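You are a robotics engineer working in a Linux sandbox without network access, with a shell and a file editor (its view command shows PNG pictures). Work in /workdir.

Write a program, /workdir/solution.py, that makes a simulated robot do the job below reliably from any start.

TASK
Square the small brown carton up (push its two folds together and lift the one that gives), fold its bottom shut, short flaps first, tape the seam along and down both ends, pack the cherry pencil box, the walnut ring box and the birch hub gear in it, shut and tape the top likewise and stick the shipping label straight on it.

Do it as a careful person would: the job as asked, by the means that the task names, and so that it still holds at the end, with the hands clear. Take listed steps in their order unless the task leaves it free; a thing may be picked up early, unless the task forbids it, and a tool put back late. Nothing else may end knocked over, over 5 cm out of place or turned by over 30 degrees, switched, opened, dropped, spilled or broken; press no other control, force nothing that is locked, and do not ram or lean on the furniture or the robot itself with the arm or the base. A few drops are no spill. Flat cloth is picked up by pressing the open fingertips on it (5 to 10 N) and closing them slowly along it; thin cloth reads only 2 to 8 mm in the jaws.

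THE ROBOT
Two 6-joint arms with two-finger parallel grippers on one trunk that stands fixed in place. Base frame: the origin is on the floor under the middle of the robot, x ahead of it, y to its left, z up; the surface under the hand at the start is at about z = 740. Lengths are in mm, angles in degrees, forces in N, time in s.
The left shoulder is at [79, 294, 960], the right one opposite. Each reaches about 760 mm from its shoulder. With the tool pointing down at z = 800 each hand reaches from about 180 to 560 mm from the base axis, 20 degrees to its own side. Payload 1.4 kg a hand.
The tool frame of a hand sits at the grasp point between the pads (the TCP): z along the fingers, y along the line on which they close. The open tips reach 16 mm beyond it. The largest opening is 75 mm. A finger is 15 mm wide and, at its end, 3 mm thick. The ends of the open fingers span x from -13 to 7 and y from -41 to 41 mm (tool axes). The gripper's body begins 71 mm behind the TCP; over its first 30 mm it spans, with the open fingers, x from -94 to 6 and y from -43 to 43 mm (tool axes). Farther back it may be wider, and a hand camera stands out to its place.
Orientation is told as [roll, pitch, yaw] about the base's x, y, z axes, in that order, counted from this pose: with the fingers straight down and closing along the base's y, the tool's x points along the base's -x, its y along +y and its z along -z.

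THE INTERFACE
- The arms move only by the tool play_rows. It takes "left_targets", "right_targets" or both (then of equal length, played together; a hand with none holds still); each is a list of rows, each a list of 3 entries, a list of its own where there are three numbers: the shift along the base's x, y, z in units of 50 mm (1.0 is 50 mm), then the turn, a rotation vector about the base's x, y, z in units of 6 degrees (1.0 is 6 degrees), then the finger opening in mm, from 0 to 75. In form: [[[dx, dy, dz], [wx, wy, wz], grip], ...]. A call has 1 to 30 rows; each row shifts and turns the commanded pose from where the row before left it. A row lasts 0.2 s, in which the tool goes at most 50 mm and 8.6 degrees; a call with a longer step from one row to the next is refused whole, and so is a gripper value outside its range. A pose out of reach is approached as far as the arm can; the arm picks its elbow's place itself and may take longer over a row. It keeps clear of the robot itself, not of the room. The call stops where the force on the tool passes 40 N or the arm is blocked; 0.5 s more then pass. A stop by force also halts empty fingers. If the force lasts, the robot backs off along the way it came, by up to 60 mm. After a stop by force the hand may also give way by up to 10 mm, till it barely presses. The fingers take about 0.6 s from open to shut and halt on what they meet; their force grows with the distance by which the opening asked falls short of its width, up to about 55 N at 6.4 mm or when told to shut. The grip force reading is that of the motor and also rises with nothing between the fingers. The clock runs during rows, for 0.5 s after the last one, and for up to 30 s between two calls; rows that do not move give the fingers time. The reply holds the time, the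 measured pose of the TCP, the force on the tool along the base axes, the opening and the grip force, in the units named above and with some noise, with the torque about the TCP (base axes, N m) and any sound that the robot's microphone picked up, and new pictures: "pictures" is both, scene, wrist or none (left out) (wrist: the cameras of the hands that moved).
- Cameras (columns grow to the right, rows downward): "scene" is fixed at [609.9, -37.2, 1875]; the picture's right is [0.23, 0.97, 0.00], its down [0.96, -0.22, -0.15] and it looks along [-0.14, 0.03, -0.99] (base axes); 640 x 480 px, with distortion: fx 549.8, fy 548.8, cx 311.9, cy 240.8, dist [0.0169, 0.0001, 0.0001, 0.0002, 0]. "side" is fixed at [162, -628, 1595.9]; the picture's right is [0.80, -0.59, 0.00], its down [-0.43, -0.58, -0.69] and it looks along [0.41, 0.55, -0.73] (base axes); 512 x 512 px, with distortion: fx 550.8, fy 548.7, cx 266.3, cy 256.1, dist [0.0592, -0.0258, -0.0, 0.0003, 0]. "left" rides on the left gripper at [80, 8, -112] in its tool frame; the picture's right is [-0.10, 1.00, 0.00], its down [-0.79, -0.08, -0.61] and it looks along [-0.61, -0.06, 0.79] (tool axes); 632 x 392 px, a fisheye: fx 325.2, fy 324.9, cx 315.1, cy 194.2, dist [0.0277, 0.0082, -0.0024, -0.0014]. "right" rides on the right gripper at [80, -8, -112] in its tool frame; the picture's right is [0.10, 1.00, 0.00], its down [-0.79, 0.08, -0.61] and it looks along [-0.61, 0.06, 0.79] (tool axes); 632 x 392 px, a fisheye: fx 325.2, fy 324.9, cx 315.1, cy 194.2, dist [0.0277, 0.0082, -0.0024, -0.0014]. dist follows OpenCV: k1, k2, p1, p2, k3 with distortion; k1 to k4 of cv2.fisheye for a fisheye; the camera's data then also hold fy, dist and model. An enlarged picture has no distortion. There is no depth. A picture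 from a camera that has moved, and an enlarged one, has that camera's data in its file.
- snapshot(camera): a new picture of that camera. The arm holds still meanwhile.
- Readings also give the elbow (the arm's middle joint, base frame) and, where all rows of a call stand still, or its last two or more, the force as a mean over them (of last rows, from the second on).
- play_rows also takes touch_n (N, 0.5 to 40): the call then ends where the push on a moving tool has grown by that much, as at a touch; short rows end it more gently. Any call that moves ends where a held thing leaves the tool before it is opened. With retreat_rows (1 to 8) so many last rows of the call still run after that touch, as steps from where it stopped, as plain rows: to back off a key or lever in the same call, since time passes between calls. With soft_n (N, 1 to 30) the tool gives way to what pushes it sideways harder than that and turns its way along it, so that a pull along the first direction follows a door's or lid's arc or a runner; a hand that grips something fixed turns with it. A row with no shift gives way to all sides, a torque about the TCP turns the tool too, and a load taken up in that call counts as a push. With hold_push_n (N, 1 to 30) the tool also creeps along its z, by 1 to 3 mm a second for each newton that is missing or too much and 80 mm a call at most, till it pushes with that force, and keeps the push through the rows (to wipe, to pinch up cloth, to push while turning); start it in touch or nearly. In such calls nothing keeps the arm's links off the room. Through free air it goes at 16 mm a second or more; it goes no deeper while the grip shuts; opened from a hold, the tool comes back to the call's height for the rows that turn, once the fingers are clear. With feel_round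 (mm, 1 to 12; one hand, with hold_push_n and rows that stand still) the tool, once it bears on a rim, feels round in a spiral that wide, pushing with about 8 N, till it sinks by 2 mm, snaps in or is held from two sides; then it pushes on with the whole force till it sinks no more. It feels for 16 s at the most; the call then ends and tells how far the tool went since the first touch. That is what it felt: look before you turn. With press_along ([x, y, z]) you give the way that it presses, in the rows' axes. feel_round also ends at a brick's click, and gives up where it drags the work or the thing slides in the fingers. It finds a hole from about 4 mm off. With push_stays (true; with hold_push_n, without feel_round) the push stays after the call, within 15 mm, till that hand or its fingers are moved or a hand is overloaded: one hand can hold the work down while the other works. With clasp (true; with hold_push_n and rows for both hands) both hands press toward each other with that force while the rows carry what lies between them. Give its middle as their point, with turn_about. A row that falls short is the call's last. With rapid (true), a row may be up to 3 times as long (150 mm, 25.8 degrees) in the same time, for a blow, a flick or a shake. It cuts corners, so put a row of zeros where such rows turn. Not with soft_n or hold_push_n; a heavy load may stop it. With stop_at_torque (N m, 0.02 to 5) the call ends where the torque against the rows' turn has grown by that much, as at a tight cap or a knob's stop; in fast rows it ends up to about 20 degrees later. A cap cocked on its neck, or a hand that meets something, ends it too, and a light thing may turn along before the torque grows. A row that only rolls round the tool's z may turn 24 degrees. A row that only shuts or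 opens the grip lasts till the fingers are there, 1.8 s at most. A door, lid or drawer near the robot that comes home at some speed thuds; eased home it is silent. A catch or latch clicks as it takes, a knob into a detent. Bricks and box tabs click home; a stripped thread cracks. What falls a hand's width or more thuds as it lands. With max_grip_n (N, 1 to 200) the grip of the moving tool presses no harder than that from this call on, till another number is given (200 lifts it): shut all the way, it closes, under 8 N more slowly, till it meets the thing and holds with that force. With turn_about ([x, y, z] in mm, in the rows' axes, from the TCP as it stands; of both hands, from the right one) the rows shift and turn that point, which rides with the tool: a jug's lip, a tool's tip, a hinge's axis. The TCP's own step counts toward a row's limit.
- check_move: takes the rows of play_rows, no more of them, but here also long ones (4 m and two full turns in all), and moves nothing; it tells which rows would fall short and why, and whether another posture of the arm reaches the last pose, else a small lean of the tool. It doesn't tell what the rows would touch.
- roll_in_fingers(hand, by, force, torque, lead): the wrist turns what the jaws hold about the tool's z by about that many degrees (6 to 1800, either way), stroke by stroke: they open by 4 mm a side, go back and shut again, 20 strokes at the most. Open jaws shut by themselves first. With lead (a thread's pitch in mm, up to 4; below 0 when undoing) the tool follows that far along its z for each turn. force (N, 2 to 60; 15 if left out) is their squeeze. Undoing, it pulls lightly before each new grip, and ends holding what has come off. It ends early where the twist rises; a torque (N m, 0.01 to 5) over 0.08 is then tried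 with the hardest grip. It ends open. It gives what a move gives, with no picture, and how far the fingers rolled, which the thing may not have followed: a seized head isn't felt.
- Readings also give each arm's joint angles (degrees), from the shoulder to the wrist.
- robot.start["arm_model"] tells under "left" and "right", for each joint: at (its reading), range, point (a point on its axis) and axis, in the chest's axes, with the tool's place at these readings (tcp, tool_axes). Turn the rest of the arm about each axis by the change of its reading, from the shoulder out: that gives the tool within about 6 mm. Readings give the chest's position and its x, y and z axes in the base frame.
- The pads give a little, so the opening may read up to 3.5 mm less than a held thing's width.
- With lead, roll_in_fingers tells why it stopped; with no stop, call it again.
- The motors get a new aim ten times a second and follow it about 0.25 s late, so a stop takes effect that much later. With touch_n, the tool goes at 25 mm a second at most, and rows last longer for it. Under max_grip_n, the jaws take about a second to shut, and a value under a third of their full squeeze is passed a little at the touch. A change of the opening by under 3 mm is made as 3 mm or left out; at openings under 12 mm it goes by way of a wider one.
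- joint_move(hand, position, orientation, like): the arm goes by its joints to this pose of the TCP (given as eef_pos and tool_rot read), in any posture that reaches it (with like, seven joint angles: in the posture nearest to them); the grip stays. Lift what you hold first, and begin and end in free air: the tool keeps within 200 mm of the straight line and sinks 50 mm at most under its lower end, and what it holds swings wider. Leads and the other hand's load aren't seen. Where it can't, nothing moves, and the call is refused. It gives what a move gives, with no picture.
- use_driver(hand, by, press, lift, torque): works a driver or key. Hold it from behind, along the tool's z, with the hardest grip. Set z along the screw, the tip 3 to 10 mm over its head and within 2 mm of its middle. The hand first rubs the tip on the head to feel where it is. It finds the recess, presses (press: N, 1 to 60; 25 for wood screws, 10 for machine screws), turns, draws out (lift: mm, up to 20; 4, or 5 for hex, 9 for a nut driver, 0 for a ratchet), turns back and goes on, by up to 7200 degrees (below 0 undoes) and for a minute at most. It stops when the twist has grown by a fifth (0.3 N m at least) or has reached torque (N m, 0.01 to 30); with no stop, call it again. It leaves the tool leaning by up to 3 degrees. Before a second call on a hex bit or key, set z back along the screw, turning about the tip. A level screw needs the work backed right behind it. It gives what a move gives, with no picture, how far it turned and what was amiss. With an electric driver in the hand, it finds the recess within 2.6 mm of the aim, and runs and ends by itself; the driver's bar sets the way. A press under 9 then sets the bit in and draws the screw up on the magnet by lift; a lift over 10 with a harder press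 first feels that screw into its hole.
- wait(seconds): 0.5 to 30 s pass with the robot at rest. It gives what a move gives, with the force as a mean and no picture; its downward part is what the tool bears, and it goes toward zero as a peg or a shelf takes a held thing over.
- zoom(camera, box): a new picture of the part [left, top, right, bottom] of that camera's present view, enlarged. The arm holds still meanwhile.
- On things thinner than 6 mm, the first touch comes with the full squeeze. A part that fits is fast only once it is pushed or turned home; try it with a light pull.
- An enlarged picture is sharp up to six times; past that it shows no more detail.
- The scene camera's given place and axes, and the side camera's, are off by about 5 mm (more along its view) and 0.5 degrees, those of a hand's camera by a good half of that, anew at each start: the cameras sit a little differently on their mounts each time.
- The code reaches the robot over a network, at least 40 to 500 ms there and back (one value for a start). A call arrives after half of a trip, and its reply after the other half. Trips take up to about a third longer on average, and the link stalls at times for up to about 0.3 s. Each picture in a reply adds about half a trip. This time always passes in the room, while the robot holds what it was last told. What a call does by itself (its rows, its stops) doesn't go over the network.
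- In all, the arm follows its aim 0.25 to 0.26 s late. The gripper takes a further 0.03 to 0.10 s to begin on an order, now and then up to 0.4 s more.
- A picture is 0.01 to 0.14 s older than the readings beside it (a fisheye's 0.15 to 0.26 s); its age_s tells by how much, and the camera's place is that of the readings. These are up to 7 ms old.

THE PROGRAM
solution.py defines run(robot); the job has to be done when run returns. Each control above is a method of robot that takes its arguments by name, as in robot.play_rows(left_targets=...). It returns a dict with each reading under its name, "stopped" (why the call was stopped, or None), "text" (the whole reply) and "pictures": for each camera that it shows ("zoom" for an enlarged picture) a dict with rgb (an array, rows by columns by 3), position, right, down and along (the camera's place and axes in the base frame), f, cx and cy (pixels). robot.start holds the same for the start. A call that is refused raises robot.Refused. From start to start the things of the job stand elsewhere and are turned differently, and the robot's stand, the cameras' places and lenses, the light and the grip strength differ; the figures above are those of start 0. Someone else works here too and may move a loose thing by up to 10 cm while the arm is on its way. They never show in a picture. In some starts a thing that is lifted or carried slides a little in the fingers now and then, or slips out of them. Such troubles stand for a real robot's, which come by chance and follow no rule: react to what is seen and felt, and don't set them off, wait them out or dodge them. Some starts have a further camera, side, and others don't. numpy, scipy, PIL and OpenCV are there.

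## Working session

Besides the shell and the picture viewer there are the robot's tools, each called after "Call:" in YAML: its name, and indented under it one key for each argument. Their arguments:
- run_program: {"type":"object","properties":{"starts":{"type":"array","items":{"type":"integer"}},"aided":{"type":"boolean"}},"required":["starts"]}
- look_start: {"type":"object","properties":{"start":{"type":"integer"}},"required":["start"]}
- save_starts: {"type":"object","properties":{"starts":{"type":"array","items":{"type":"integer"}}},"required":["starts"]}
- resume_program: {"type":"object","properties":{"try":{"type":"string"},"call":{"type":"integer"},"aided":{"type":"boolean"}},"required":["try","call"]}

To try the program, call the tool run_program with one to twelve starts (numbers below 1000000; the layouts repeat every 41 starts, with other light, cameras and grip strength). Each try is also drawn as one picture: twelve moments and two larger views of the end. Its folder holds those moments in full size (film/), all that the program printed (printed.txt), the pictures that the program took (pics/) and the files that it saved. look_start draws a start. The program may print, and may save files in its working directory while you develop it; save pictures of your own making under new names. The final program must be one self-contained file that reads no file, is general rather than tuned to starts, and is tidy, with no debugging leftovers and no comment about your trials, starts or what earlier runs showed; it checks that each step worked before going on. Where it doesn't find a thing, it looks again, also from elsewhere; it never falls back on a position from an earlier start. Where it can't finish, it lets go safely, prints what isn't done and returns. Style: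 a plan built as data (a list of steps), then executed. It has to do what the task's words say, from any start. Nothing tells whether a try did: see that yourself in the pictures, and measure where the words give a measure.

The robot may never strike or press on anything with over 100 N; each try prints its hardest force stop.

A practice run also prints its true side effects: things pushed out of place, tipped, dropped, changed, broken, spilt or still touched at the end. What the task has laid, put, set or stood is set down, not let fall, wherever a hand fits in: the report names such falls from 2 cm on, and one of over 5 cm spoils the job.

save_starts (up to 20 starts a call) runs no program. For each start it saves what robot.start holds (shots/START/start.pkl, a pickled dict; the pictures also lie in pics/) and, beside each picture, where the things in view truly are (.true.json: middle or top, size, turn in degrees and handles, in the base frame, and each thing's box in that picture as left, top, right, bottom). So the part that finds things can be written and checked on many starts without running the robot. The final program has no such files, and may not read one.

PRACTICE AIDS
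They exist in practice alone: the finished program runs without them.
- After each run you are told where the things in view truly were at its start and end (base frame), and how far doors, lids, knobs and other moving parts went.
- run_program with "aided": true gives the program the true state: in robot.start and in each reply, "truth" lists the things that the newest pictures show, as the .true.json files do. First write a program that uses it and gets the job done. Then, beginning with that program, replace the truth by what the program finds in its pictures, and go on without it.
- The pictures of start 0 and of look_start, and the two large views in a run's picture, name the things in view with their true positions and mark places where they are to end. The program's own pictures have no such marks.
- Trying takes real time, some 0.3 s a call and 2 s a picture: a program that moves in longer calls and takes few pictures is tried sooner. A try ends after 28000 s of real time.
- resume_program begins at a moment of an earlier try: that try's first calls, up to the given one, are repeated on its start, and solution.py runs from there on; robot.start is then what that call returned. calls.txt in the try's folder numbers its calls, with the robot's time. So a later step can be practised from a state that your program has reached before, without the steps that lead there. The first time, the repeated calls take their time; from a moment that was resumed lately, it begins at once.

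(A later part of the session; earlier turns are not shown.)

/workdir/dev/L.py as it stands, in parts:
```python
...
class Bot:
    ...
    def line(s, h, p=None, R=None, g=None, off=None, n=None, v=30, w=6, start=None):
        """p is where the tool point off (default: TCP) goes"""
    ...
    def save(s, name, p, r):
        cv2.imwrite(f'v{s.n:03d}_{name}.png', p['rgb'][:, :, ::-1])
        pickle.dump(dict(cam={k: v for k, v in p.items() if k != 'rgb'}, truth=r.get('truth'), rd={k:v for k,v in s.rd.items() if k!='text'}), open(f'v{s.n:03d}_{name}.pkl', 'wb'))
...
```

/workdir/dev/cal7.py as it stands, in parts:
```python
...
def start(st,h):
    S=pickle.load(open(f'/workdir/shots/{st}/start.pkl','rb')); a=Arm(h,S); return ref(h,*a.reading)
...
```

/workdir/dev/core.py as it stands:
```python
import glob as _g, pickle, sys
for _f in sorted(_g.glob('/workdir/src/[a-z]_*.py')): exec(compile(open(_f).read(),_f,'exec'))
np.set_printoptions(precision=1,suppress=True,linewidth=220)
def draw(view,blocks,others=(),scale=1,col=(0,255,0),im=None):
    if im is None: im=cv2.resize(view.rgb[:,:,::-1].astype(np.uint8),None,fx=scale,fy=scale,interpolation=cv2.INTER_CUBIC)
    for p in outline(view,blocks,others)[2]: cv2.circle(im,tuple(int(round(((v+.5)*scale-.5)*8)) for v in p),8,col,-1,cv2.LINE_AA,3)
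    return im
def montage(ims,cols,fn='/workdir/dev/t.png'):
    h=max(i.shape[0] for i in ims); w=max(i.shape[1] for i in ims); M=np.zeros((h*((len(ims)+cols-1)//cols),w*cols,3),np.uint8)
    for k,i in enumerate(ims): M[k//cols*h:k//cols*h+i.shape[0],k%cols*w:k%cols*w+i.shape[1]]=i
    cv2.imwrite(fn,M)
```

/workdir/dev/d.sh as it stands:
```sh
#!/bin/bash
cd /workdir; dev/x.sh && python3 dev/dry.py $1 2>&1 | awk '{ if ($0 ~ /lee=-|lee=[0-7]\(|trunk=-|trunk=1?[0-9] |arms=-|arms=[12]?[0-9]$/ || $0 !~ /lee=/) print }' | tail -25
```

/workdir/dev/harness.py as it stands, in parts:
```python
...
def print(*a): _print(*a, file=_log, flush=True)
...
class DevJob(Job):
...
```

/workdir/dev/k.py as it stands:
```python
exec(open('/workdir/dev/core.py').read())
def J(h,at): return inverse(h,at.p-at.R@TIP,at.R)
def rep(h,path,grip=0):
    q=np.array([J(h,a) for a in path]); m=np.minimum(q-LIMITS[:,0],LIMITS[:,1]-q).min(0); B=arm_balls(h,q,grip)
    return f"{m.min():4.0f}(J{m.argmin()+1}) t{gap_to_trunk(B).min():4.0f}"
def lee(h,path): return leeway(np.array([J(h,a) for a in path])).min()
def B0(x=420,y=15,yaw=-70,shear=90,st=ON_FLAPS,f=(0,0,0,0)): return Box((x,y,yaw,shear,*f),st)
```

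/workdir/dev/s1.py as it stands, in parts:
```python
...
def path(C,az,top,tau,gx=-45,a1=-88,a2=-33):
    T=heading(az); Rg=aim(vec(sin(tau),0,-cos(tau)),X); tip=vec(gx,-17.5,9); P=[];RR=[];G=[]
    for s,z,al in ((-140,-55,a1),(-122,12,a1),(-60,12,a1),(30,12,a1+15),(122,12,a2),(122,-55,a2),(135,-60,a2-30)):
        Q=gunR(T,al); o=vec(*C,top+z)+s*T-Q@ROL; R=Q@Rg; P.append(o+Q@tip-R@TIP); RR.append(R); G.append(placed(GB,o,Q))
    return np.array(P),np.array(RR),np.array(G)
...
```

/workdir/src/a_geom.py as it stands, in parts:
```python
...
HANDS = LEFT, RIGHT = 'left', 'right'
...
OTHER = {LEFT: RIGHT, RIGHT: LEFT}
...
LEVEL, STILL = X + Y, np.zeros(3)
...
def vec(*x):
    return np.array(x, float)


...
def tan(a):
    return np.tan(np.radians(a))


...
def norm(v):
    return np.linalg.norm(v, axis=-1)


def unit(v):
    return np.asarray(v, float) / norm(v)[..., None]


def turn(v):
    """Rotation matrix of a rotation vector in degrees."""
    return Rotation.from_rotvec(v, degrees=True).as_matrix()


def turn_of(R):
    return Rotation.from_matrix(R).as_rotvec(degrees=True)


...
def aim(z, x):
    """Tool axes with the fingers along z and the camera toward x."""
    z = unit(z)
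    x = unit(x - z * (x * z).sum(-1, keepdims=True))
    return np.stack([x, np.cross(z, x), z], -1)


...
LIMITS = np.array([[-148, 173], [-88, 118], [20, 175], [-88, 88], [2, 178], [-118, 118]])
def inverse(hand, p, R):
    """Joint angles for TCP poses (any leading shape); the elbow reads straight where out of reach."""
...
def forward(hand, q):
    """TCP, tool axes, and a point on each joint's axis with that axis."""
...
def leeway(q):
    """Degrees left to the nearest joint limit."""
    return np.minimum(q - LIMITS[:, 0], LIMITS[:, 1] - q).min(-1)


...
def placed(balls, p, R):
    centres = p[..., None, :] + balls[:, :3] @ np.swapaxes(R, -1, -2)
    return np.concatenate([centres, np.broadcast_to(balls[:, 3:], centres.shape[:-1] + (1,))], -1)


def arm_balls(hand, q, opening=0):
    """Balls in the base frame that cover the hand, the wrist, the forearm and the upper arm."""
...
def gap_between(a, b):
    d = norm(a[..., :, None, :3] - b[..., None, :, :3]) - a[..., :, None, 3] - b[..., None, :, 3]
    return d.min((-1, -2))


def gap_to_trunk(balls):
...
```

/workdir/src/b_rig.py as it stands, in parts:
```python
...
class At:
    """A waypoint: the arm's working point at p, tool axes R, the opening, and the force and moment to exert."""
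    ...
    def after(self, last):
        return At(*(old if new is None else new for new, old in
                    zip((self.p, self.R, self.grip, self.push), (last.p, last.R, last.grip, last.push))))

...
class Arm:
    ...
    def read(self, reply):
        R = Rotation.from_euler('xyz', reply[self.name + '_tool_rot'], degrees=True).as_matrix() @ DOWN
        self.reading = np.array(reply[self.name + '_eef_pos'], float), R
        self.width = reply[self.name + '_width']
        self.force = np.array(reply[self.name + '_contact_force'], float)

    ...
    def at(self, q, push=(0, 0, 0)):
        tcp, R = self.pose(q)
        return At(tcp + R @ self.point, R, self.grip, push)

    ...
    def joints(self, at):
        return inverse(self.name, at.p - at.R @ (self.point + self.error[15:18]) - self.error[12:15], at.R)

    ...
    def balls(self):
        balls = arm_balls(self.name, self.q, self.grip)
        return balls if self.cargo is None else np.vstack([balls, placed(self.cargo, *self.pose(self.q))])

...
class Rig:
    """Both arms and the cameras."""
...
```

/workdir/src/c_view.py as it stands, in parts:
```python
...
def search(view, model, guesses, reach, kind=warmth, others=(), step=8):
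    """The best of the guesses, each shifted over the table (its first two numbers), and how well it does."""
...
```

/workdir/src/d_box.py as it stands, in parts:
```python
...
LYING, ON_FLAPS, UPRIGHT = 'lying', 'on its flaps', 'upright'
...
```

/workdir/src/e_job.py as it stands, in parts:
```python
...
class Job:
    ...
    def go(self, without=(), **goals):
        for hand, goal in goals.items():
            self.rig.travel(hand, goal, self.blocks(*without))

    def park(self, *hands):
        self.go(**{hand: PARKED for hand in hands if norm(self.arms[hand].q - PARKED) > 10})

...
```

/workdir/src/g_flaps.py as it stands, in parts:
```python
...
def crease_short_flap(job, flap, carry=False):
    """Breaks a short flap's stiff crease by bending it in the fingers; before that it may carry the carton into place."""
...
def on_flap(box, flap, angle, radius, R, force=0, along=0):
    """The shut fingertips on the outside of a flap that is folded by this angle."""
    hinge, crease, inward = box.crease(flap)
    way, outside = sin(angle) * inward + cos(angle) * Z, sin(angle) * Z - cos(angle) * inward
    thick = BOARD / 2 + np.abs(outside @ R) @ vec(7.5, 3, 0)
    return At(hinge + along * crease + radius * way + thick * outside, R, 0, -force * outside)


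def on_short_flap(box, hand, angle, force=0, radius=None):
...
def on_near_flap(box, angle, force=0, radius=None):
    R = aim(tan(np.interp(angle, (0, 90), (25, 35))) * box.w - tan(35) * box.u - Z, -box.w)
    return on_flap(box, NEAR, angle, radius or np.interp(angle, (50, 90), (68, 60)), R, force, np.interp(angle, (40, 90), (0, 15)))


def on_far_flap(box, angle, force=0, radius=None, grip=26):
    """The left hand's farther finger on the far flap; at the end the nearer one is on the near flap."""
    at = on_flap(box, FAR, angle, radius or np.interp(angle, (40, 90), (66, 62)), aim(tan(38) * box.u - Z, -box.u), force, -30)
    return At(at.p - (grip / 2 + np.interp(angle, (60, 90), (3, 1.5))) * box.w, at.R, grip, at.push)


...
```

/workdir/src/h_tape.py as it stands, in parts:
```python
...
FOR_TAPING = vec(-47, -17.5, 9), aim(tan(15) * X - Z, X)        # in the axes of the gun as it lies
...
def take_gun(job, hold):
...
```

View /workdir/dev/t.png

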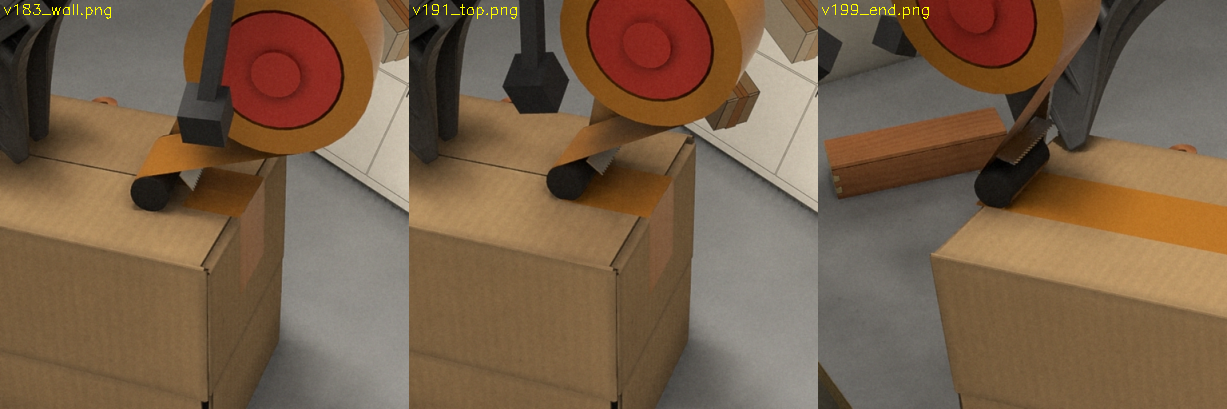

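```bash
cd /workdir
ls runs/056_start22/film | tail -5; tail -4 runs/056_start22/calls.txt | cut -c1-200
cat > dev/st.py <<'E'
exec(open('/workdir/dev/k.py').read())
def _dec(o):
    if isinstance(o, tuple) and len(o) == 3 and isinstance(o[0], str) and o[0] == '__obj__':
        x = object.__new__(globals()[o[1]]); x.__dict__.update(_dec(o[2])); return x
    if isinstance(o, dict): return {k: _dec(v) for k, v in o.items()}
    if isinstance(o, list): return [_dec(v) for v in o]
    return o
def state(run,n): return _dec(pickle.loads(pickle.load(open(f'/workdir/runs/{run}/states.pkl','rb'))[n]))
E
cat > /tmp/a.py <<'E'
exec(open('/workdir/dev/st.py').read())
for n in (198,200,201):
    d=state('056_start22',n); L,R=d['arms'][LEFT],d['arms'][RIGHT]
    for nm,ql,qr in (('read',inverse(LEFT,*L.reading),inverse(RIGHT,*R.reading)),('sent',inverse(LEFT,*L.sent),inverse(RIGHT,*R.sent)),('goal',L.q,R.q)):
        a,b=arm_balls(LEFT,ql),arm_balls(RIGHT,qr); D=norm(a[:,None,:3]-b[None,:,:3])-a[:,None,3]-b[None,:,3]; i,j=np.unravel_index(D.argmin(),D.shape)
        g=placed(R.cargo,*forward(RIGHT,qr)[:2])
        print(n,nm,round(D.min()),i,j,len(a),'gun',gap_between(a,g).round(),ql,qr)
box=d['mem']['job']['box']; print(box.numbers)
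E
python3 /tmp/a.py
```

```text
07_203s.png
08_237s.png
09_245s.png
10_297s.png
11_356s.png
198 353.2 s wait
199 353.4 s zoom
200 354.7 s play_rows
201 355.8 s play_rows
198 read 55 30 1 38 gun 11.0 [ 20.8  24.6  96.6  35.7  43.6 -13.3] [ 69.6   1.5 104.6   1.  131.8 -17.1]
198 sent 60 35 1 38 gun 42.0 [ 20.5  30.2 100.8  38.5  59.  -16.2] [ 70.    3.1 103.8   0.9 132.3 -16.3]
198 goal 54 30 1 38 gun -4.0 [ 20.3  23.3  97.7  40.   40.9 -13.8] [ 69.    1.9 104.2   1.9 130.6 -13.8]
200 read 55 30 1 38 gun 9.0 [ 20.7  24.6  96.7  35.8  43.6 -13.3] [ 69.4   1.4 104.6   0.5 132.  -16.5]
200 sent 72 35 1 38 gun 22.0 [ 20.5  30.2 100.8  38.5  59.  -16.2] [ 69.4   1.5 102.7  -4.3 134.  -17. ]
200 goal 54 30 1 38 gun -4.0 [ 20.3  23.3  97.7  40.   40.9 -13.8] [ 69.    1.9 104.2   1.9 130.6 -13.8]
201 read 53 30 1 38 gun 14.0 [ 20.7  24.6  96.6  35.8  43.6 -13.3] [ 72.6   4.  103.2  -0.3 135.1 -18.8]
201 sent 0 37 16 38 gun 12.0 [ 20.5  30.2 100.8  38.5  59.  -16.2] [ 84.9  26.8  95.9 -18.2 155.4 -45.6]
201 goal 15 37 16 38 gun 10.0 [ 20.3  23.3  97.7  40.   40.9 -13.8] [ 83.9  26.8  95.5 -14.1 151.6 -39.8]
[400.7 -57.7 -56.6  89.7  89.8  89.7  90.8  88.6]
```

```bash
cd /workdir; cat dev/x.sh; cat > dev/e.py <<'E'
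def exp(robot):
    j = DevJob(robot,('056_start22',198)); b=j.rig; rnd=np.random.default_rng(1); out=[]
    p0,R0=b.right.sent; LB=b.left.balls()
    while len(out)<160:
        q=b.right.q+rnd.normal(size=6)*(18,22,22,30,30,50); p1,R1=forward(RIGHT,q)[:2]
        P=[(p0+(p1-p0)*t, turn(t*turn_of(R1@R0.T))@R0) for t in np.arange(1,31)/30]
        Q=np.array([inverse(RIGHT,*x) for x in P]); B=arm_balls(RIGHT,Q,22)
        if leeway(Q).min()<3 or gap_between(B,LB).min()>25 or gap_to_trunk(B).min()<40: continue
        rows=[[((p1-p0)/30/50).tolist(),(turn_of(R1@R0.T)/30/6).tolist(),0.0]]*30
        if 'DRY' in globals(): return
        r=robot.check_move(right_targets=rows); out.append((Q,r['text']))
        if len(out)<4: print(r['text'][:900])
    pickle.dump(out,open('probe.pkl','wb'))
E
dev/d.sh
```

```text
#!/bin/bash
cd /workdir; cat src/[a-z]_*.py dev/harness.py dev/e.py > solution.py; python3 -m py_compile solution.py
```

Call:
resume_program:
  try: "056_start22"
  call: 198
  aided: true

```text
start 22: the program ran to its end; ended at 401 s after 160 calls; force stops 0; side effects: order carton back bottom is still touched; order gun is still touched; picture: runs/057_start22/film.png
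truly, at the start (base frame, mm): small brown carton middle [445.0, 52.0, 742.0], turned -90.0 degrees; cherry pencil box middle [417.0, 385.0, 757.0], turned -13.0 degrees; small brown carton inside top [400.0, 52.0, 818.0], turned -90.0 degrees; walnut ring box middle [461.0, 268.0, 760.0], turned 17.0 degrees; birch hub gear middle [591.0, 228.0, 754.0], turned -50.0 degrees; shipping label middle [590.0, -333.0, 815.0], turned -90.0 degrees; small brown carton back bottom flap middle [356.0, -98.0, 751.0], turned to 0.0 degrees (shut 90.0, open 0.0); small brown carton right bottom flap middle [360.0, -133.0, 744.0], turned to -0.0 degrees (shut 90.0, open 0.0); small brown carton front bottom flap middle [356.0, 52.0, 742.0], turned to 0.0 degrees (shut 90.0, open 0.0); small brown carton back wall middle [445.0, -98.0, 751.0], turned to 178.0 degrees (shut 90.0, open 0.0); small brown carton left bottom flap middle [360.0, 87.0, 748.0], turned to 0.0 degrees (shut 90.0, open 0.0); small brown carton right wall middle [445.0, -133.0, 744.0], turned to 2.0 degrees (shut 90.0, open 0.0); small brown carton left wall middle [445.0, 87.0, 748.0], turned to 2.0 degrees (shut 90.0, open 0.0); small brown carton back top flap middle [534.0, -98.0, 751.0], turned to 0.0 degrees (shut 90.0, open 0.0); small brown carton right top flap middle [530.0, -133.0, 744.0], turned to -0.0 degrees (shut 90.0, open 0.0); small brown carton front top flap middle [534.0, 52.0, 742.0], turned to 0.0 degrees (shut 90.0, open 0.0)
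truly, at the end (base frame, mm): small brown carton middle [341.0, -98.0, 866.0], turned -56.0 degrees; cherry pencil box middle [417.0, 385.0, 757.0], turned -13.0 degrees; small brown carton inside top [405.0, -56.0, 911.0], turned -56.0 degrees; walnut ring box middle [461.0, 268.0, 760.0], turned 17.0 degrees; birch hub gear middle [591.0, 228.0, 754.0], turned -50.0 degrees; shipping label middle [590.0, -333.0, 815.0], turned -90.0 degrees; small brown carton left bottom flap middle [364.0, 6.0, 913.0], turned to 90.2 degrees (shut 90.0, open 0.0); red tape gun middle [341.0, 47.0, 1079.0], turned -55.0 degrees; small brown carton left wall middle [343.0, 38.0, 866.0], turned to 89.8 degrees (shut 90.0, open 0.0); small brown carton back bottom flap middle [437.0, -35.0, 917.0], turned to 90.3 degrees (shut 90.0, open 0.0); small brown carton back wall middle [469.0, -13.0, 866.0], turned to 90.2 degrees (shut 90.0, open 0.0); small brown carton front bottom flap middle [373.0, -77.0, 917.0], turned to 90.3 degrees (shut 90.0, open 0.0); small brown carton left top flap middle [343.0, 38.0, 781.0], turned to -1.1 degrees (shut 90.0, open 0.0); small brown carton right bottom flap middle [446.0, -117.0, 913.0], turned to 90.0 degrees (shut 90.0, open 0.0); small brown carton back top flap middle [469.0, -14.0, 778.0], turned to 0.1 degrees (shut 90.0, open 0.0); small brown carton right wall middle [467.0, -149.0, 867.0], turned to 89.8 degrees (shut 90.0, open 0.0)
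truly, parts that move: small brown carton back bottom flap turns from 90 (shut) to 0 (open) degrees: 0 at the start, -17.8 to 90.3 on the way, 90.3 at the end; small brown carton right bottom flap turns from 90 (shut) to 0 (open) degrees: -0 at the start, -5.6 to 99.4 on the way, 90 at the end; small brown carton front bottom flap turns from 90 (shut) to 0 (open) degrees: 0 at the start, -1.5 to 90.3 on the way, 90.3 at the end; small brown carton back wall turns from 90 (shut) to 0 (open) degrees: 178 at the start, 45 to 178 on the way, 90.2 at the end; small brown carton left bottom flap turns from 90 (shut) to 0 (open) degrees: 0 at the start, -5.7 to 166.1 on the way, 90.2 at the end; small brown carton right wall turns from 90 (shut) to 0 (open) degrees: 2 at the start, 2 to 135 on the way, 89.8 at the end; small brown carton left wall turns from 90 (shut) to 0 (open) degrees: 2 at the start, 2 to 135 on the way, 89.8 at the end; small brown carton back top flap turns from 90 (shut) to 0 (open) degrees: 0 at the start, -1.3 to 3.9 on the way, 0.1 at the end
```

```bash
cd /workdir; cat runs/057*/log.txt | cut -c1-700; cat > /tmp/a.py <<'E'
exec(open('/workdir/dev/st.py').read())
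import re
out=pickle.load(open('/workdir/runs/057_start22/probe.pkl','rb'))
d=state('056_start22',198); L=d['arms'][LEFT]
A={nm:arm_balls(LEFT,inverse(LEFT,*x),0) for nm,x in (('read',L.reading),('sent',L.sent))}
res={k:[] for k in A}; clean=[]
for Q,t in out:
    m=re.search(r'row (\d+)[^.]*?other arm',t)
    if not m: clean.append([gap_between(arm_balls(RIGHT,Q,0),a).min() for a in A.values()]); continue
    k=int(m.group(1))-1
    for nm,a in A.items():
        b=arm_balls(RIGHT,Q[k],0); D=norm(a[:,None,:3]-b[None,:,:3])-a[:,None,3]-b[None,:,3]; i,j=np.unravel_index(D.argmin(),D.shape)
        res[nm].append((k,D.min(),i,j))
for nm in A:
    r=np.array(res[nm]); print(nm,len(r),np.percentile(r[:,1],[0,10,50,90,100]), np.percentile(r[:,0],[0,10,50,90,100]))
print(len(clean),np.array(clean).min(0) if clean else '')
E
python3 /tmp/a.py
```

```text
every row is in reach
every row is in reach
right hand would fall short: row 7, 8, 9, 10, 11, 12, 13, 14, 15, 16, 17, 18, 19, 20, 21, 22, 23, 24, 25, 26, 27, 28, 29, 30 (row 7: the arm would meet the other arm; short by 5.0 mm and 1.0 degrees; no clear posture reaches the last pose from here; it does with the tool turned by [7.0, -7.0, 11.0] degrees about the base axes)
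read 82 [-25.8   0.1  21.8  47.4  61.3] [ 2.   4.  13.  24.9 29. ]
sent 82 [-13.9   2.9  26.2  46.5  68.4] [ 2.   4.  13.  24.9 29. ]
78 [-28.7 -16. ]
```

```bash
cd /workdir; cat > /tmp/a.py <<'E'
exec(open('/workdir/dev/st.py').read())
import re
out=pickle.load(open('/workdir/runs/057_start22/probe.pkl','rb'))
d=state('056_start22',198); L=d['arms'][LEFT]
A={nm:arm_balls(LEFT,inverse(LEFT,*x),0) for nm,x in (('read',L.reading),('sent',L.sent))}
grp=np.r_[[0]*6,[1]*8,[2]*9,[3]*3,[4]*3,5,6,6,7,7,7,7,8,8]; names='tip fing body motor bar cam wrist fore upper'.split()
rows=[]
for Q,t in out:
    m=re.search(r'row (\d+)[^.]*?other arm',t); k=int(m.group(1))-1 if m else None
    rows.append((Q,k,t))
import collections
for nm,a in A.items():
    T=collections.defaultdict(list); C=collections.defaultdict(list)
    for Q,k,t in rows:
        b=arm_balls(RIGHT,Q if k is None else Q[k:k+1],0); D=(norm(a[None,:,None,:3]-b[:,None,:,:3])-a[None,:,None,3]-b[:,None,:,3]).min(0); i,j=np.unravel_index(D.argmin(),D.shape)
        (C if k is None else T)[(names[grp[i]],names[grp[j]])].append(int(D.min()))
    print(nm)
    for key in sorted(set(T)|set(C)): print('  L',key[0],'R',key[1],'hit',sorted(T[key]),' clean',sorted(C[key])[:8])
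E
python3 /tmp/a.py; python3 - <<'E'
import pickle
s=pickle.load(open('/workdir/shots/22/start.pkl','rb')); print(s.keys()); print({k:(v if k!='joints' else '') for k,v in s['arm_model']['left'].items()} if isinstance(s['arm_model']['left'],dict) else '')
E
```

```text
read
  L bar R tip hit []  clean [18]
  L body R body hit []  clean [-28, -6, 3, 16, 19]
  L body R cam hit []  clean [14, 15, 19, 25, 26, 28]
  L body R fing hit [-6]  clean [33]
  L body R tip hit [-24, -14, 1, 6]  clean [-16, -12, -2, 2, 4, 4, 5, 6]
  L cam R tip hit []  clean [-10, 1, 11, 13]
  L fing R body hit []  clean [-23, -16, 16]
  L fing R cam hit []  clean [-13]
  L fing R tip hit []  clean [-15, 0]
  L fore R body hit [7, 8, 20, 40, 61]  clean []
  L fore R cam hit [-10, 6, 20, 51]  clean [6]
  L fore R fing hit [7, 13, 15, 26, 27, 47]  clean [14]
  L fore R tip hit [0, 12, 13, 14, 16, 17, 18, 18, 19, 19, 21, 21, 23, 24, 25, 25, 28, 28, 29, 30, 30, 31, 35, 36, 37, 39, 41, 42, 42, 43, 45, 47, 47, 49, 49, 50, 51, 59]  clean [26, 29]
  L motor R tip hit [-25, 7, 19]  clean []
  L tip R body hit []  clean [-12, -11, 22, 24]
  L tip R cam hit []  clean [-27]
  L tip R fing hit []  clean [-23, -6]
  L tip R motor hit []  clean [13]
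  L tip R tip hit []  clean [-20, -11, -1, 8, 17, 23, 28, 30]
  L upper R fing hit [29]  clean []
  L wrist R body hit [-3]  clean [-28, 16, 17]
  L wrist R tip hit [-23, -5, 0, 3, 3, 5, 6, 6, 13, 18, 21, 21, 30, 30, 31, 35, 35, 42, 47]  clean [-1, 5, 9, 12, 13, 17, 26]
sent
  L body R body hit []  clean [7, 17, 18, 24, 46, 47]
  L body R cam hit []  clean [-11, 38]
  L body R fing hit []  clean [-16, 5]
  L body R motor hit []  clean [39]
  L body R tip hit []  clean [-9, -3, -1, 11, 14, 17, 24, 25]
  L cam R fing hit []  clean [10]
  L cam R tip hit []  clean [6, 25, 29]
  L fore R body hit [10, 18, 21, 37, 51, 68]  clean [53]
  L fore R cam hit [-13, -10, 15, 26, 61]  clean [-3]
  L fore R fing hit [6, 7, 9, 13, 24, 28, 29]  clean [10, 22, 32, 33, 57]
  L fore R tip hit [0, 2, 7, 8, 9, 9, 11, 12, 16, 18, 18, 19, 21, 21, 24, 26, 26, 26, 28, 29, 30, 31, 33, 35, 36, 37, 37, 40, 40, 40, 41, 41, 42, 43, 43, 43, 44, 45, 45, 45, 45, 45, 46, 46, 47, 48, 49, 49, 52]  clean [3, 11, 39]
  L motor R tip hit [-8, -2]  clean []
  L tip R body hit []  clean [16]
  L tip R tip hit []  clean [-8, 14]
  L upper R tip hit [16]  clean []
  L wrist R body hit [3]  clean [2, 36, 50, 52, 54]
  L wrist R cam hit []  clean [28, 43, 54, 56]
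  L wrist R fing hit [13, 16]  clean [22, 35]
  L wrist R tip hit [-2, 1, 2, 3, 4, 7, 7, 8, 31]  clean [9, 10, 16, 24, 31, 31, 36, 36]
dict_keys(['stopped', 'text', 'clock', 'left_eef_pos', 'left_tool_rot', 'left_contact_force', 'left_moment', 'left_width', 'left_grip_force', 'left_joint angles', 'left_elbow', 'right_eef_pos', 'right_tool_rot', 'right_contact_force', 'right_moment', 'right_width', 'right_grip_force', 'right_joint angles', 'right_elbow', 'chest position', 'chest axes', 'pictures', 'arm_model'])
{'at': [-42.75, 4.18, 0.0, 92.46, 82.92, 90.87, -42.14], 'range': [[-148.0, 173.0], [-88.0, 118.0], [0.0, 0.0], [2.0, 175.0], [-88.0, 88.0], [2.0, 178.0], [-118.0, 118.0]], 'point': [[60.0, 300.0, -40.9], [74.7, 313.6, 0.0], [74.7, 313.6, 0.0], [88.8, 326.6, 263.3], [272.6, 496.5, 294.6], [302.0, 523.7, 220.9], [272.9, 497.5, 185.3]], 'axis': [[0.0, 0.0, -1.0], [-0.6788, 0.7343, 0.0], [0.0, 0.0, 0.0], [-0.6788, 0.7343, 0.0], [-0.6788, 0.7343, 0.0], [0.7343, 0.6788, 0.0077], [0.0046, -0.0164, 0.9999]], 'slides': [False, False, False, False, False, False, False], 'tcp': [228.3, 499.2, 54.5], 'tool_axes': [[-0.9999, -0.0107, 0.0044], [-0.0107, 0.9998, 0.0164], [-0.0046, 0.0164, -0.9999]]}
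```

```bash
cd /workdir; cat > /tmp/a.py <<'E'
exec(open('/workdir/dev/st.py').read())
import re
out=pickle.load(open('/workdir/runs/057_start22/probe.pkl','rb'))
d=state('056_start22',198); L=d['arms'][LEFT]; cargo=d['arms'][RIGHT].cargo
OK=[];HIT=[]
for Q,t in out:
    m=re.search(r'row (\d+)[^.]*?other arm',t); k=int(m.group(1))-1 if m else None
    if k is None: OK+=list(Q[::3])
    else: HIT.append(Q[k]); OK+=list(Q[max(0,k-6):k:1][::-1][::2])
OK,HIT=np.array(OK),np.array(HIT)
def pts(h,q):
    p,R,P,_=forward(h,q); z=R[...,2]
    nodes=[P[...,1,:],P[...,2,:],P[...,3,:],P[...,4,:],P[...,4,:]+80*z,p-71*z-44*R[...,0],p]
    return nodes
segs=[(0,1),(1,2),(2,3),(3,5),(5,6),(2,6),(3,6)]; nm='upper fore link motor fing w-tcp c-tcp'.split()
def samp(h,q,s):
    n=pts(h,q); return np.stack([n[s[0]]*(1-t)+n[s[1]]*t for t in np.linspace(0,1,25)],-2)
for key,x in (('read',L.reading),('sent',L.sent)):
    ql=inverse(LEFT,*x); print(key)
    for a,an in zip(segs,nm):
        A=samp(LEFT,ql,a); line=''
        for b,bn in zip(segs,nm):
            f=lambda Q: norm(samp(RIGHT,Q,b)[:,:,None]-A[None,None]).min((1,2))
            o,h=f(OK),f(HIT); line+=f' {bn}:{o.min():4.0f}/{(h<o.min()+8).sum():2d}'
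        g=lambda Q: (norm(placed(cargo,*forward(RIGHT,Q)[:2])[:,:,None,:3]-A[None,None])-cargo[None,:,None,3]).min((1,2))
        o,h=g(OK),g(HIT); print(f'  L {an:6}',line,f' gun:{o.min():4.0f}/{(h<o.min()+8).sum():2d}')
E
python3 /tmp/a.py
```

```text
read
  L upper   upper: 385/ 0 fore: 171/ 0 link: 133/ 1 motor: 100/ 1 fing:  87/ 1 w-tcp:  93/ 1 c-tcp:  93/ 1  gun:  25/ 1
  L fore    upper: 358/ 0 fore: 169/ 0 link: 111/ 1 motor:  80/ 5 fing:  38/ 0 w-tcp:  38/ 1 c-tcp:  38/ 1  gun: -25/ 0
  L link    upper: 375/ 0 fore: 189/ 0 link: 116/ 0 motor:  80/ 1 fing:  38/ 0 w-tcp:  38/ 1 c-tcp:  38/ 1  gun: -21/ 0
  L motor   upper: 357/ 0 fore: 166/ 0 link: 102/ 0 motor:  45/ 0 fing:  11/ 1 w-tcp:  11/ 1 c-tcp:  11/ 1  gun: -20/ 0
  L fing    upper: 351/ 0 fore: 133/ 0 link:  75/ 0 motor:  21/ 0 fing:   2/ 0 w-tcp:   4/ 0 c-tcp:   4/ 0  gun: -25/ 1
  L w-tcp   upper: 345/ 0 fore: 133/ 0 link:  75/ 0 motor:  21/ 0 fing:   3/ 1 w-tcp:   6/ 2 c-tcp:   4/ 2  gun: -24/ 2
  L c-tcp   upper: 351/ 0 fore: 133/ 0 link:  75/ 0 motor:  21/ 0 fing:   3/ 2 w-tcp:   8/ 2 c-tcp:   4/ 2  gun: -22/ 2
sent
  L upper   upper: 377/ 0 fore: 162/ 0 link: 126/ 1 motor:  94/ 1 fing:  72/ 1 w-tcp:  75/ 1 c-tcp:  75/ 1  gun:  22/ 1
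  L fore    upper: 359/ 0 fore: 164/ 0 link: 125/ 2 motor:  82/ 8 fing:  43/ 2 w-tcp:  43/ 2 c-tcp:  43/ 2  gun: -23/ 1
  L link    upper: 385/ 0 fore: 210/ 0 link: 140/ 1 motor:  95/ 5 fing:  55/ 3 w-tcp:  55/ 3 c-tcp:  55/ 3  gun: -15/ 0
  L motor   upper: 406/ 0 fore: 197/ 0 link: 141/ 0 motor:  65/ 0 fing:  43/ 2 w-tcp:  43/ 2 c-tcp:  43/ 2  gun: -16/ 0
  L fing    upper: 408/ 0 fore: 192/ 0 link: 133/ 0 motor:  64/ 0 fing:  17/ 0 w-tcp:  20/ 0 c-tcp:  19/ 0  gun: -21/ 0
  L w-tcp   upper: 382/ 0 fore: 189/ 0 link: 133/ 0 motor:  57/ 0 fing:  17/ 0 w-tcp:  19/ 0 c-tcp:  19/ 0  gun: -22/ 0
  L c-tcp   upper: 407/ 0 fore: 192/ 0 link: 133/ 0 motor:  64/ 0 fing:  17/ 0 w-tcp:  20/ 0 c-tcp:  19/ 0  gun: -20/ 1
```

```bash
cd /workdir; cat > /tmp/b.py <<'E'
exec(open('/workdir/dev/st.py').read())
import re,collections
out=pickle.load(open('/workdir/runs/057_start22/probe.pkl','rb'))
print(collections.Counter(re.sub(r'[-\d., \[\]]+',' ',t)[:110] for Q,t in out))
d=state('056_start22',198); L=d['arms'][LEFT]; cargo=d['arms'][RIGHT].cargo
ql=inverse(LEFT,*L.reading); p,R,P,_=forward(LEFT,ql); o=unit(P[1]-P[0]); sd=np.cross(Z,o); ax=np.c_[o,sd,Z]
print('left pts',(P-P[0])@ax,(p-P[0])@ax)
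from PIL import Image,ImageDraw
im=Image.new('RGB',(1300,650),'white'); D=ImageDraw.Draw(im)
def px(v,k): v=(v-P[0])@ax; return (v[0]*1.2+20,500-v[2]*1.2) if k==0 else (v[0]*1.2+670,250-v[1]*1.2)
for k in (0,1):
    D.line([px(v,k) for v in (*P[:5],p)],fill='blue',width=3)
    for Q,t in out:
        m=re.search(r'fall short: row (\d+)',t); n=int(m.group(1))-1 if m else 29
        pp,RR,PP,_=forward(RIGHT,Q[n]); c='red' if m else 'green'
        D.line([px(pp,k),px(pp-60*RR[:,2],k)],fill=c); x,y=px(pp,k); D.ellipse([x-2,y-2,x+2,y+2],fill=c)
im.save('/workdir/dev/t.png')
E
python3 /tmp/b.py
```

```text
Counter({'every row is in reach': 78, 'right hand would fall short: row (row : the arm would meet the other arm; short by mm and degrees; no clear po': 77, 'right hand would fall short: row (row : the arm would meet the other arm; short by mm and degrees; another pos': 5})
left pts [[  0.    0.    0. ]
 [ 20.    0.    0. ]
 [129.8   0.  240.1]
 [370.4   0.  164.5]
 [399.4   0.   96.4]
 [399.4   0.   96.4]] [ 407.8 -113.4  -32.7]
```

View /workdir/dev/t.png

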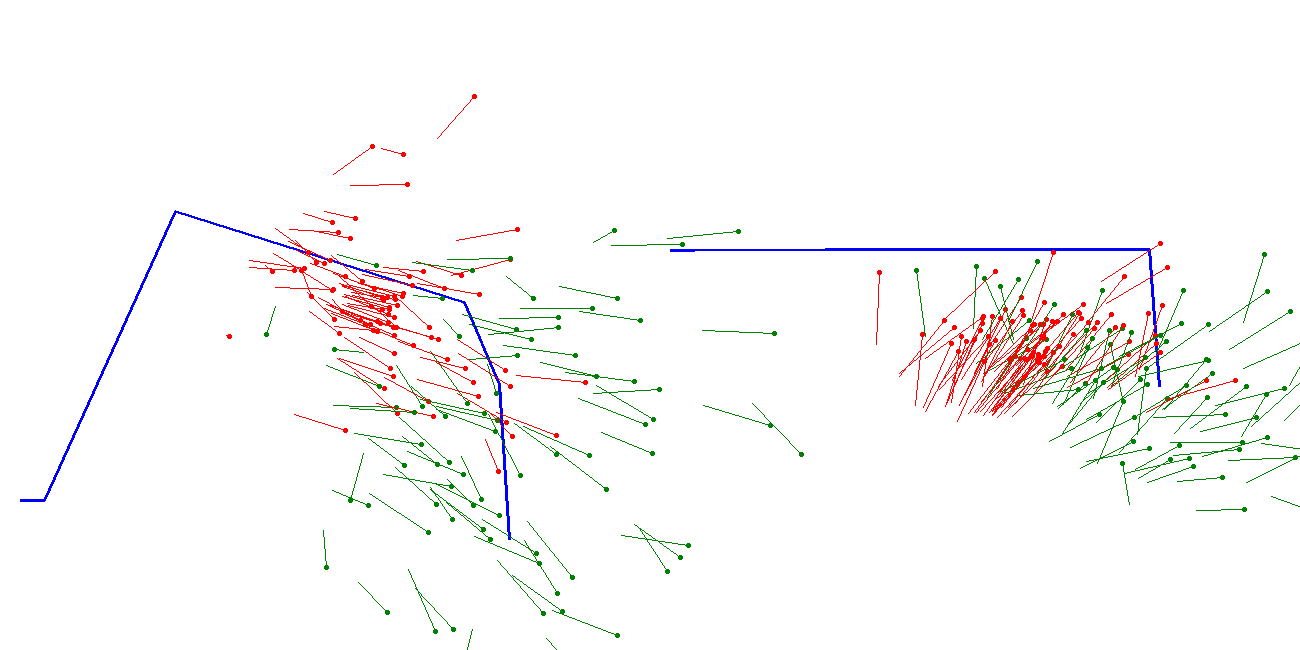

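```bash
cd /workdir
cat > dev/win.py <<'E'
# feasibility of step functions for a given carton place; no routing
exec(open('/workdir/dev/k.py').read())
import traceback
START=pickle.load(open('/workdir/shots/22/start.pkl','rb'))
class FR: start=START; Refused=RuntimeError
def forearm_gap(a,b): return np.minimum(gap_between(a[...,:32,:],b[...,32:,:]),gap_between(a[...,30:,:],b))
class WRig(Rig):
    def __init__(s): Rig.__init__(s,FR); s.log={}; s.n=0; s.tag=''
    def rest(s): pass
    def settle(s,*a,**k): pass
    show=seen=dlook=keep=lambda *a,**k: None
    def travel(s,hand,to,blocks=(),spin=8):
        a=s.arms[hand]; s.play({hand:[to.after(a.goal) if isinstance(to,At) else a.at(to)]},solo=True)
    def play(s,paths,pictures='none',solo=False,**kw):
        B={}; r=s.log.setdefault(s.tag,dict(lee=(99,''),trunk=999,fore=999,hands=999))
        for h in HANDS:
            a=s.arms[h]; path=paths.get(h,[a.goal]); q=np.array([a.joints(at) for at in path]); B[h]=arm_balls(h,q,path[-1].grip)
            if h in paths:
                m=np.minimum(q-LIMITS[:,0],LIMITS[:,1]-q).min(0); r['lee']=min(r['lee'],(round(m.min()),f'{h[0]}{m.argmin()+1}')); r['trunk']=min(r['trunk'],round(gap_to_trunk(B[h]).min()))
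                a.q,a.grip,a.push=q[-1],path[-1].grip,path[-1].push; a.give=0*a.give; a.reading=forward(h,a.q)[:2]; a.width=max(a.grip,2.6)
        if not solo:
            r['fore']=min(r['fore'],round(forearm_gap(B[LEFT],B[RIGHT]).min())); g=gap_between(B[LEFT],B[RIGHT]).min()
            if s.right.cargo is not None: g=min(g,gap_between(placed(s.right.cargo,*forward(RIGHT,np.array([s.right.joints(at) for at in paths.get(RIGHT,[s.right.goal])]))[:2]),B[LEFT]).min())
            r['hands']=min(r['hands'],round(g))
        return {'stopped':None,'text':''}
class WJob(Job):
    def find_box(s,*a,**k): return s.box
    study_box=find_box
def trial(box,steps):
    global print
    j=WJob(WRig()); j.park(*HANDS); j.rig.log={}; j.box=box; j.spot=box.numbers[:2]; j.gun=vec(425,-510,46); j.things['gun']=[]; P=print; print=lambda *a:None
    try:
        for nm,f in steps: j.rig.tag=nm; f(j)
    finally: print=P
    return j.rig.log
def line(log): return ' | '.join(f"{k} {v['lee'][0]:3d}{v['lee'][1]} t{min(v['trunk'],99):2d} f{min(v['fore'],99):2d} h{min(v['hands'],99):2d}" for k,v in log.items() if k)
def gun(j): j.right.point=take_gun(j,FOR_TAPING)
CH=[('cR',lambda j:crease_short_flap(j,RIGHT)),('cL',lambda j:crease_short_flap(j,LEFT)),('sh',fold_short_flaps),('lo',fold_long_flaps),('ho',hold_long_flaps),('',gun),('ta',tape_seam)]
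E
cat > /tmp/a.py <<'E'
exec(open('/workdir/dev/win.py').read())
for st in (ON_FLAPS,UPRIGHT):
  for x,y in ((405,-60),(405,-100),(440,-80)):
    for yaw in (-55,-45,-35):
        print(st[:4],x,y,yaw,line(trial(B0(x,y,yaw,st=st),CH)))
E
time python3 /tmp/a.py
```

```text
on i 405 -60 -55 cR  37r3 t52 f99 h99 | cL  44r5 t54 f99 h99 | sh  20r4 t61 f66 h33 | lo  14r4 t54 f99 h99 | ho  29l4 t50 f99 h38 | ta  27r5 t54 f18 h 5
on i 405 -60 -45 cR  35r3 t53 f99 h99 | cL  34r5 t55 f99 h99 | sh  10r4 t62 f66 h33 | lo   2r4 t51 f99 h99 | ho  26r4 t50 f99 h38 | ta  33r5 t33 f74 h24
on i 405 -60 -35 cR  33r3 t55 f99 h99 | cL  26r5 t54 f99 h99 | sh  -1r4 t65 f57 h33 | lo -10r4 t50 f99 h99 | ho  11r4 t52 f99 h38 | ta  37r5 t20 f83 h24
on i 405 -100 -55 cR  31r3 t51 f99 h99 | cL  38r5 t53 f99 h99 | sh  17r4 t61 f67 h33 | lo   7r4 t55 f99 h99 | ho  27l4 t53 f99 h38 | ta  27r5 t52 f46 h20
on i 405 -100 -45 cR  29r3 t52 f99 h99 | cL  29r5 t53 f99 h99 | sh   8r4 t64 f66 h33 | lo  -4r4 t53 f99 h99 | ho  19r4 t53 f99 h38 | ta  33r5 t34 f78 h24
on i 405 -100 -35 cR  28r3 t54 f99 h99 | cL  22r5 t52 f99 h99 | sh  -2r4 t67 f48 h33 | lo -15r4 t52 f99 h99 | ho   5r4 t55 f99 h38 | ta  29r3 t24 f87 h24
on i 440 -80 -55 cR  40r3 t54 f99 h99 | cL  39r5 t56 f99 h99 | sh  13r4 t64 f66 h33 | lo   9r4 t57 f99 h99 | ho  19l3 t54 f99 h38 | ta  31r5 t55 f28 h 1
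on i 440 -80 -45 cR  38r3 t55 f99 h99 | cL  30r5 t56 f99 h99 | sh   1r4 t65 f66 h33 | lo  -3r4 t54 f99 h99 | ho  18r4 t53 f99 h38 | ta  38r5 t54 f77 h24
on i 440 -80 -35 cR  38r3 t57 f99 h99 | cL  23r5 t55 f99 h99 | sh -13r4 t67 f50 h33 | lo -19r4 t53 f99 h99 | ho   1r4 t55 f99 h38 | ta  34r3 t52 f83 h24
upri 405 -60 -55 cR  30r3 t54 f99 h99 | cL  41r3 t56 f99 h99 | sh  35r4 t61 f66 h33 | lo  24l3 t56 f99 h99 | ho  20l3 t53 f99 h38 | ta  27r5 t39 f38 h24
upri 405 -60 -45 cR  27r4 t55 f99 h99 | cL  34r5 t56 f99 h99 | sh  25r4 t63 f66 h33 | lo  19r4 t53 f99 h99 | ho  20l3 t53 f99 h38 | ta  33r5 t33 f76 h24
upri 405 -60 -35 cR  24r4 t57 f99 h99 | cL  26r5 t55 f99 h99 | sh  14r6 t65 f66 h33 | lo   7r4 t52 f99 h99 | ho  25l3 t47 f99 h38 | ta  28r3 t20 f83 h24
upri 405 -100 -55 cR  26r4 t53 f99 h99 | cL  37r3 t54 f99 h99 | sh  29r6 t61 f67 h33 | lo  24r4 t57 f99 h99 | ho  25l3 t56 f99 h38 | ta  27r5 t39 f62 h24
upri 405 -100 -45 cR  22r4 t54 f99 h99 | cL  29r5 t54 f99 h99 | sh  19r6 t64 f66 h33 | lo  13r4 t55 f99 h99 | ho  27l3 t56 f99 h38 | ta  29r3 t34 f78 h24
upri 405 -100 -35 cR  21r4 t56 f99 h99 | cL  22r5 t53 f99 h99 | sh   8r6 t66 f58 h33 | lo   2r4 t54 f99 h99 | ho  21r4 t47 f99 h38 | ta  20r3 t24 f87 h24
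upri 440 -80 -55 cR  31r4 t56 f99 h99 | cL  39r5 t57 f99 h99 | sh  28r4 t64 f66 h33 | lo  25r4 t59 f99 h99 | ho  28l3 t57 f99 h38 | ta  31r5 t54 f44 h24
upri 440 -80 -45 cR  28r4 t57 f99 h99 | cL  30r5 t57 f99 h99 | sh  17r4 t65 f66 h33 | lo  13r4 t57 f99 h99 | ho  27l3 t57 f99 h38 | ta  34r4 t46 f77 h24
upri 440 -80 -35 cR  26r4 t59 f99 h99 | cL  23r5 t56 f99 h99 | sh   6r4 t67 f54 h33 | lo   1r4 t55 f99 h99 | ho  18r4 t58 f99 h38 | ta  25r4 t43 f83 h24
real	0m5.807s
user	0m5.741s
sys	0m0.114s
```

```bash
cd /workdir; cat > /tmp/a.py <<'E'
exec(open('/workdir/dev/win.py').read())
def m(h,at): q=J(h,at); mm=np.minimum(q-LIMITS[:,0],LIMITS[:,1]-q); return f'{mm.min():.0f}(J{mm.argmin()+1})'
b=B0(412,-70,-40)
print('short',[(a,r,m(RIGHT,on_short_flap(b,RIGHT,a,0,r))) for a,r in ((-2,125),(-5,72),(11,None),(30,None),(60,None),(92,None))])
print('leave',m(RIGHT,on_flap(b, RIGHT, 15, 110, on_short_flap(b, RIGHT, 15).R, along=-20)))
print('near',[(a,r,m(RIGHT,on_near_flap(b,a,0,r))) for a,r in ((-20,125),(-14,68),(0,None),(25,None),(60,None),(92,None))])
# left hold search
res=[]
for al in (-95,-80,-60):
 for lu in (20,35,45,55):
  for lw in (38,50,58,65):
   for cam in (-1,1):
    def hold(box,up=0,push=STILL): return At(box.at(al,60,4+up),aim(tan(lu)*box.u-tan(lw)*box.w-Z, -box.u if cam<0 else Z),0,push)
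    on_far_edge=hold; o=[]
    for st,x,y,yaw in ((ON_FLAPS,400,-60,-56),(UPRIGHT,420,-80,-42),(ON_FLAPS,420,-80,-42)):
        v=trial(B0(x,y,yaw,st=st,f=(90,)*4),[('',lambda j:(j.go(left=on_far_flap(j.box,90)),gun(j))),('ta',tape_seam)])['ta']; o.append(v)
    res.append((min(v['fore'] for v in o),min(v['lee'] for v in o),min(v['hands'] for v in o),al,lu,lw,cam))
for r in sorted([r for r in res if r[1][0]>3],reverse=True)[:25]: print(r)
E
time python3 /tmp/a.py
```

```text
short [(-2, 125, '18(J6)'), (-5, 72, '18(J6)'), (11, None, '20(J6)'), (30, None, '22(J6)'), (60, None, '16(J4)'), (92, None, '3(J4)')]
leave 20(J6)
near [(-20, 125, '-6(J4)'), (-14, 68, '7(J4)'), (0, None, '6(J4)'), (25, None, '11(J4)'), (60, None, '22(J4)'), (92, None, '32(J4)')]
(31, (25, 'r5'), 7, -95, 55, 38, -1)
(26, (25, 'r5'), 5, -80, 55, 38, -1)
(26, (5, 'l4'), -2, -95, 55, 65, 1)
(24, (7, 'l4'), -5, -95, 45, 58, 1)
(22, (5, 'l4'), -5, -80, 55, 65, 1)
(21, (9, 'l4'), -8, -95, 35, 50, 1)
(20, (25, 'r5'), 6, -60, 55, 38, -1)
(20, (6, 'l4'), -9, -80, 45, 58, 1)
(19, (25, 'r5'), 14, -95, 55, 50, -1)
(18, (25, 'r5'), 9, -95, 45, 38, -1)
(18, (8, 'l4'), -13, -80, 35, 50, 1)
(18, (4, 'l4'), -8, -60, 55, 65, 1)
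(16, (23, 'l5'), -4, -95, 55, 58, -1)
(16, (5, 'l4'), -12, -60, 45, 58, 1)
(15, (25, 'r5'), 10, -80, 55, 50, -1)
(14, (23, 'l5'), -10, -80, 55, 58, -1)
(13, (25, 'r5'), 3, -80, 45, 38, -1)
(13, (7, 'l4'), -18, -60, 35, 50, 1)
(13, (5, 'l4'), -15, -95, 20, 38, 1)
(12, (21, 'l4'), -7, -95, 45, 50, -1)
(11, (23, 'l5'), -18, -60, 55, 58, -1)
(11, (4, 'l4'), -21, -80, 20, 38, 1)
(10, (25, 'r5'), 5, -60, 55, 50, -1)
(9, (21, 'l4'), -14, -80, 45, 50, -1)
(7, (25, 'r5'), -2, -60, 45, 38, -1)
real	0m36.849s
user	0m36.039s
sys	0m0.551s
```

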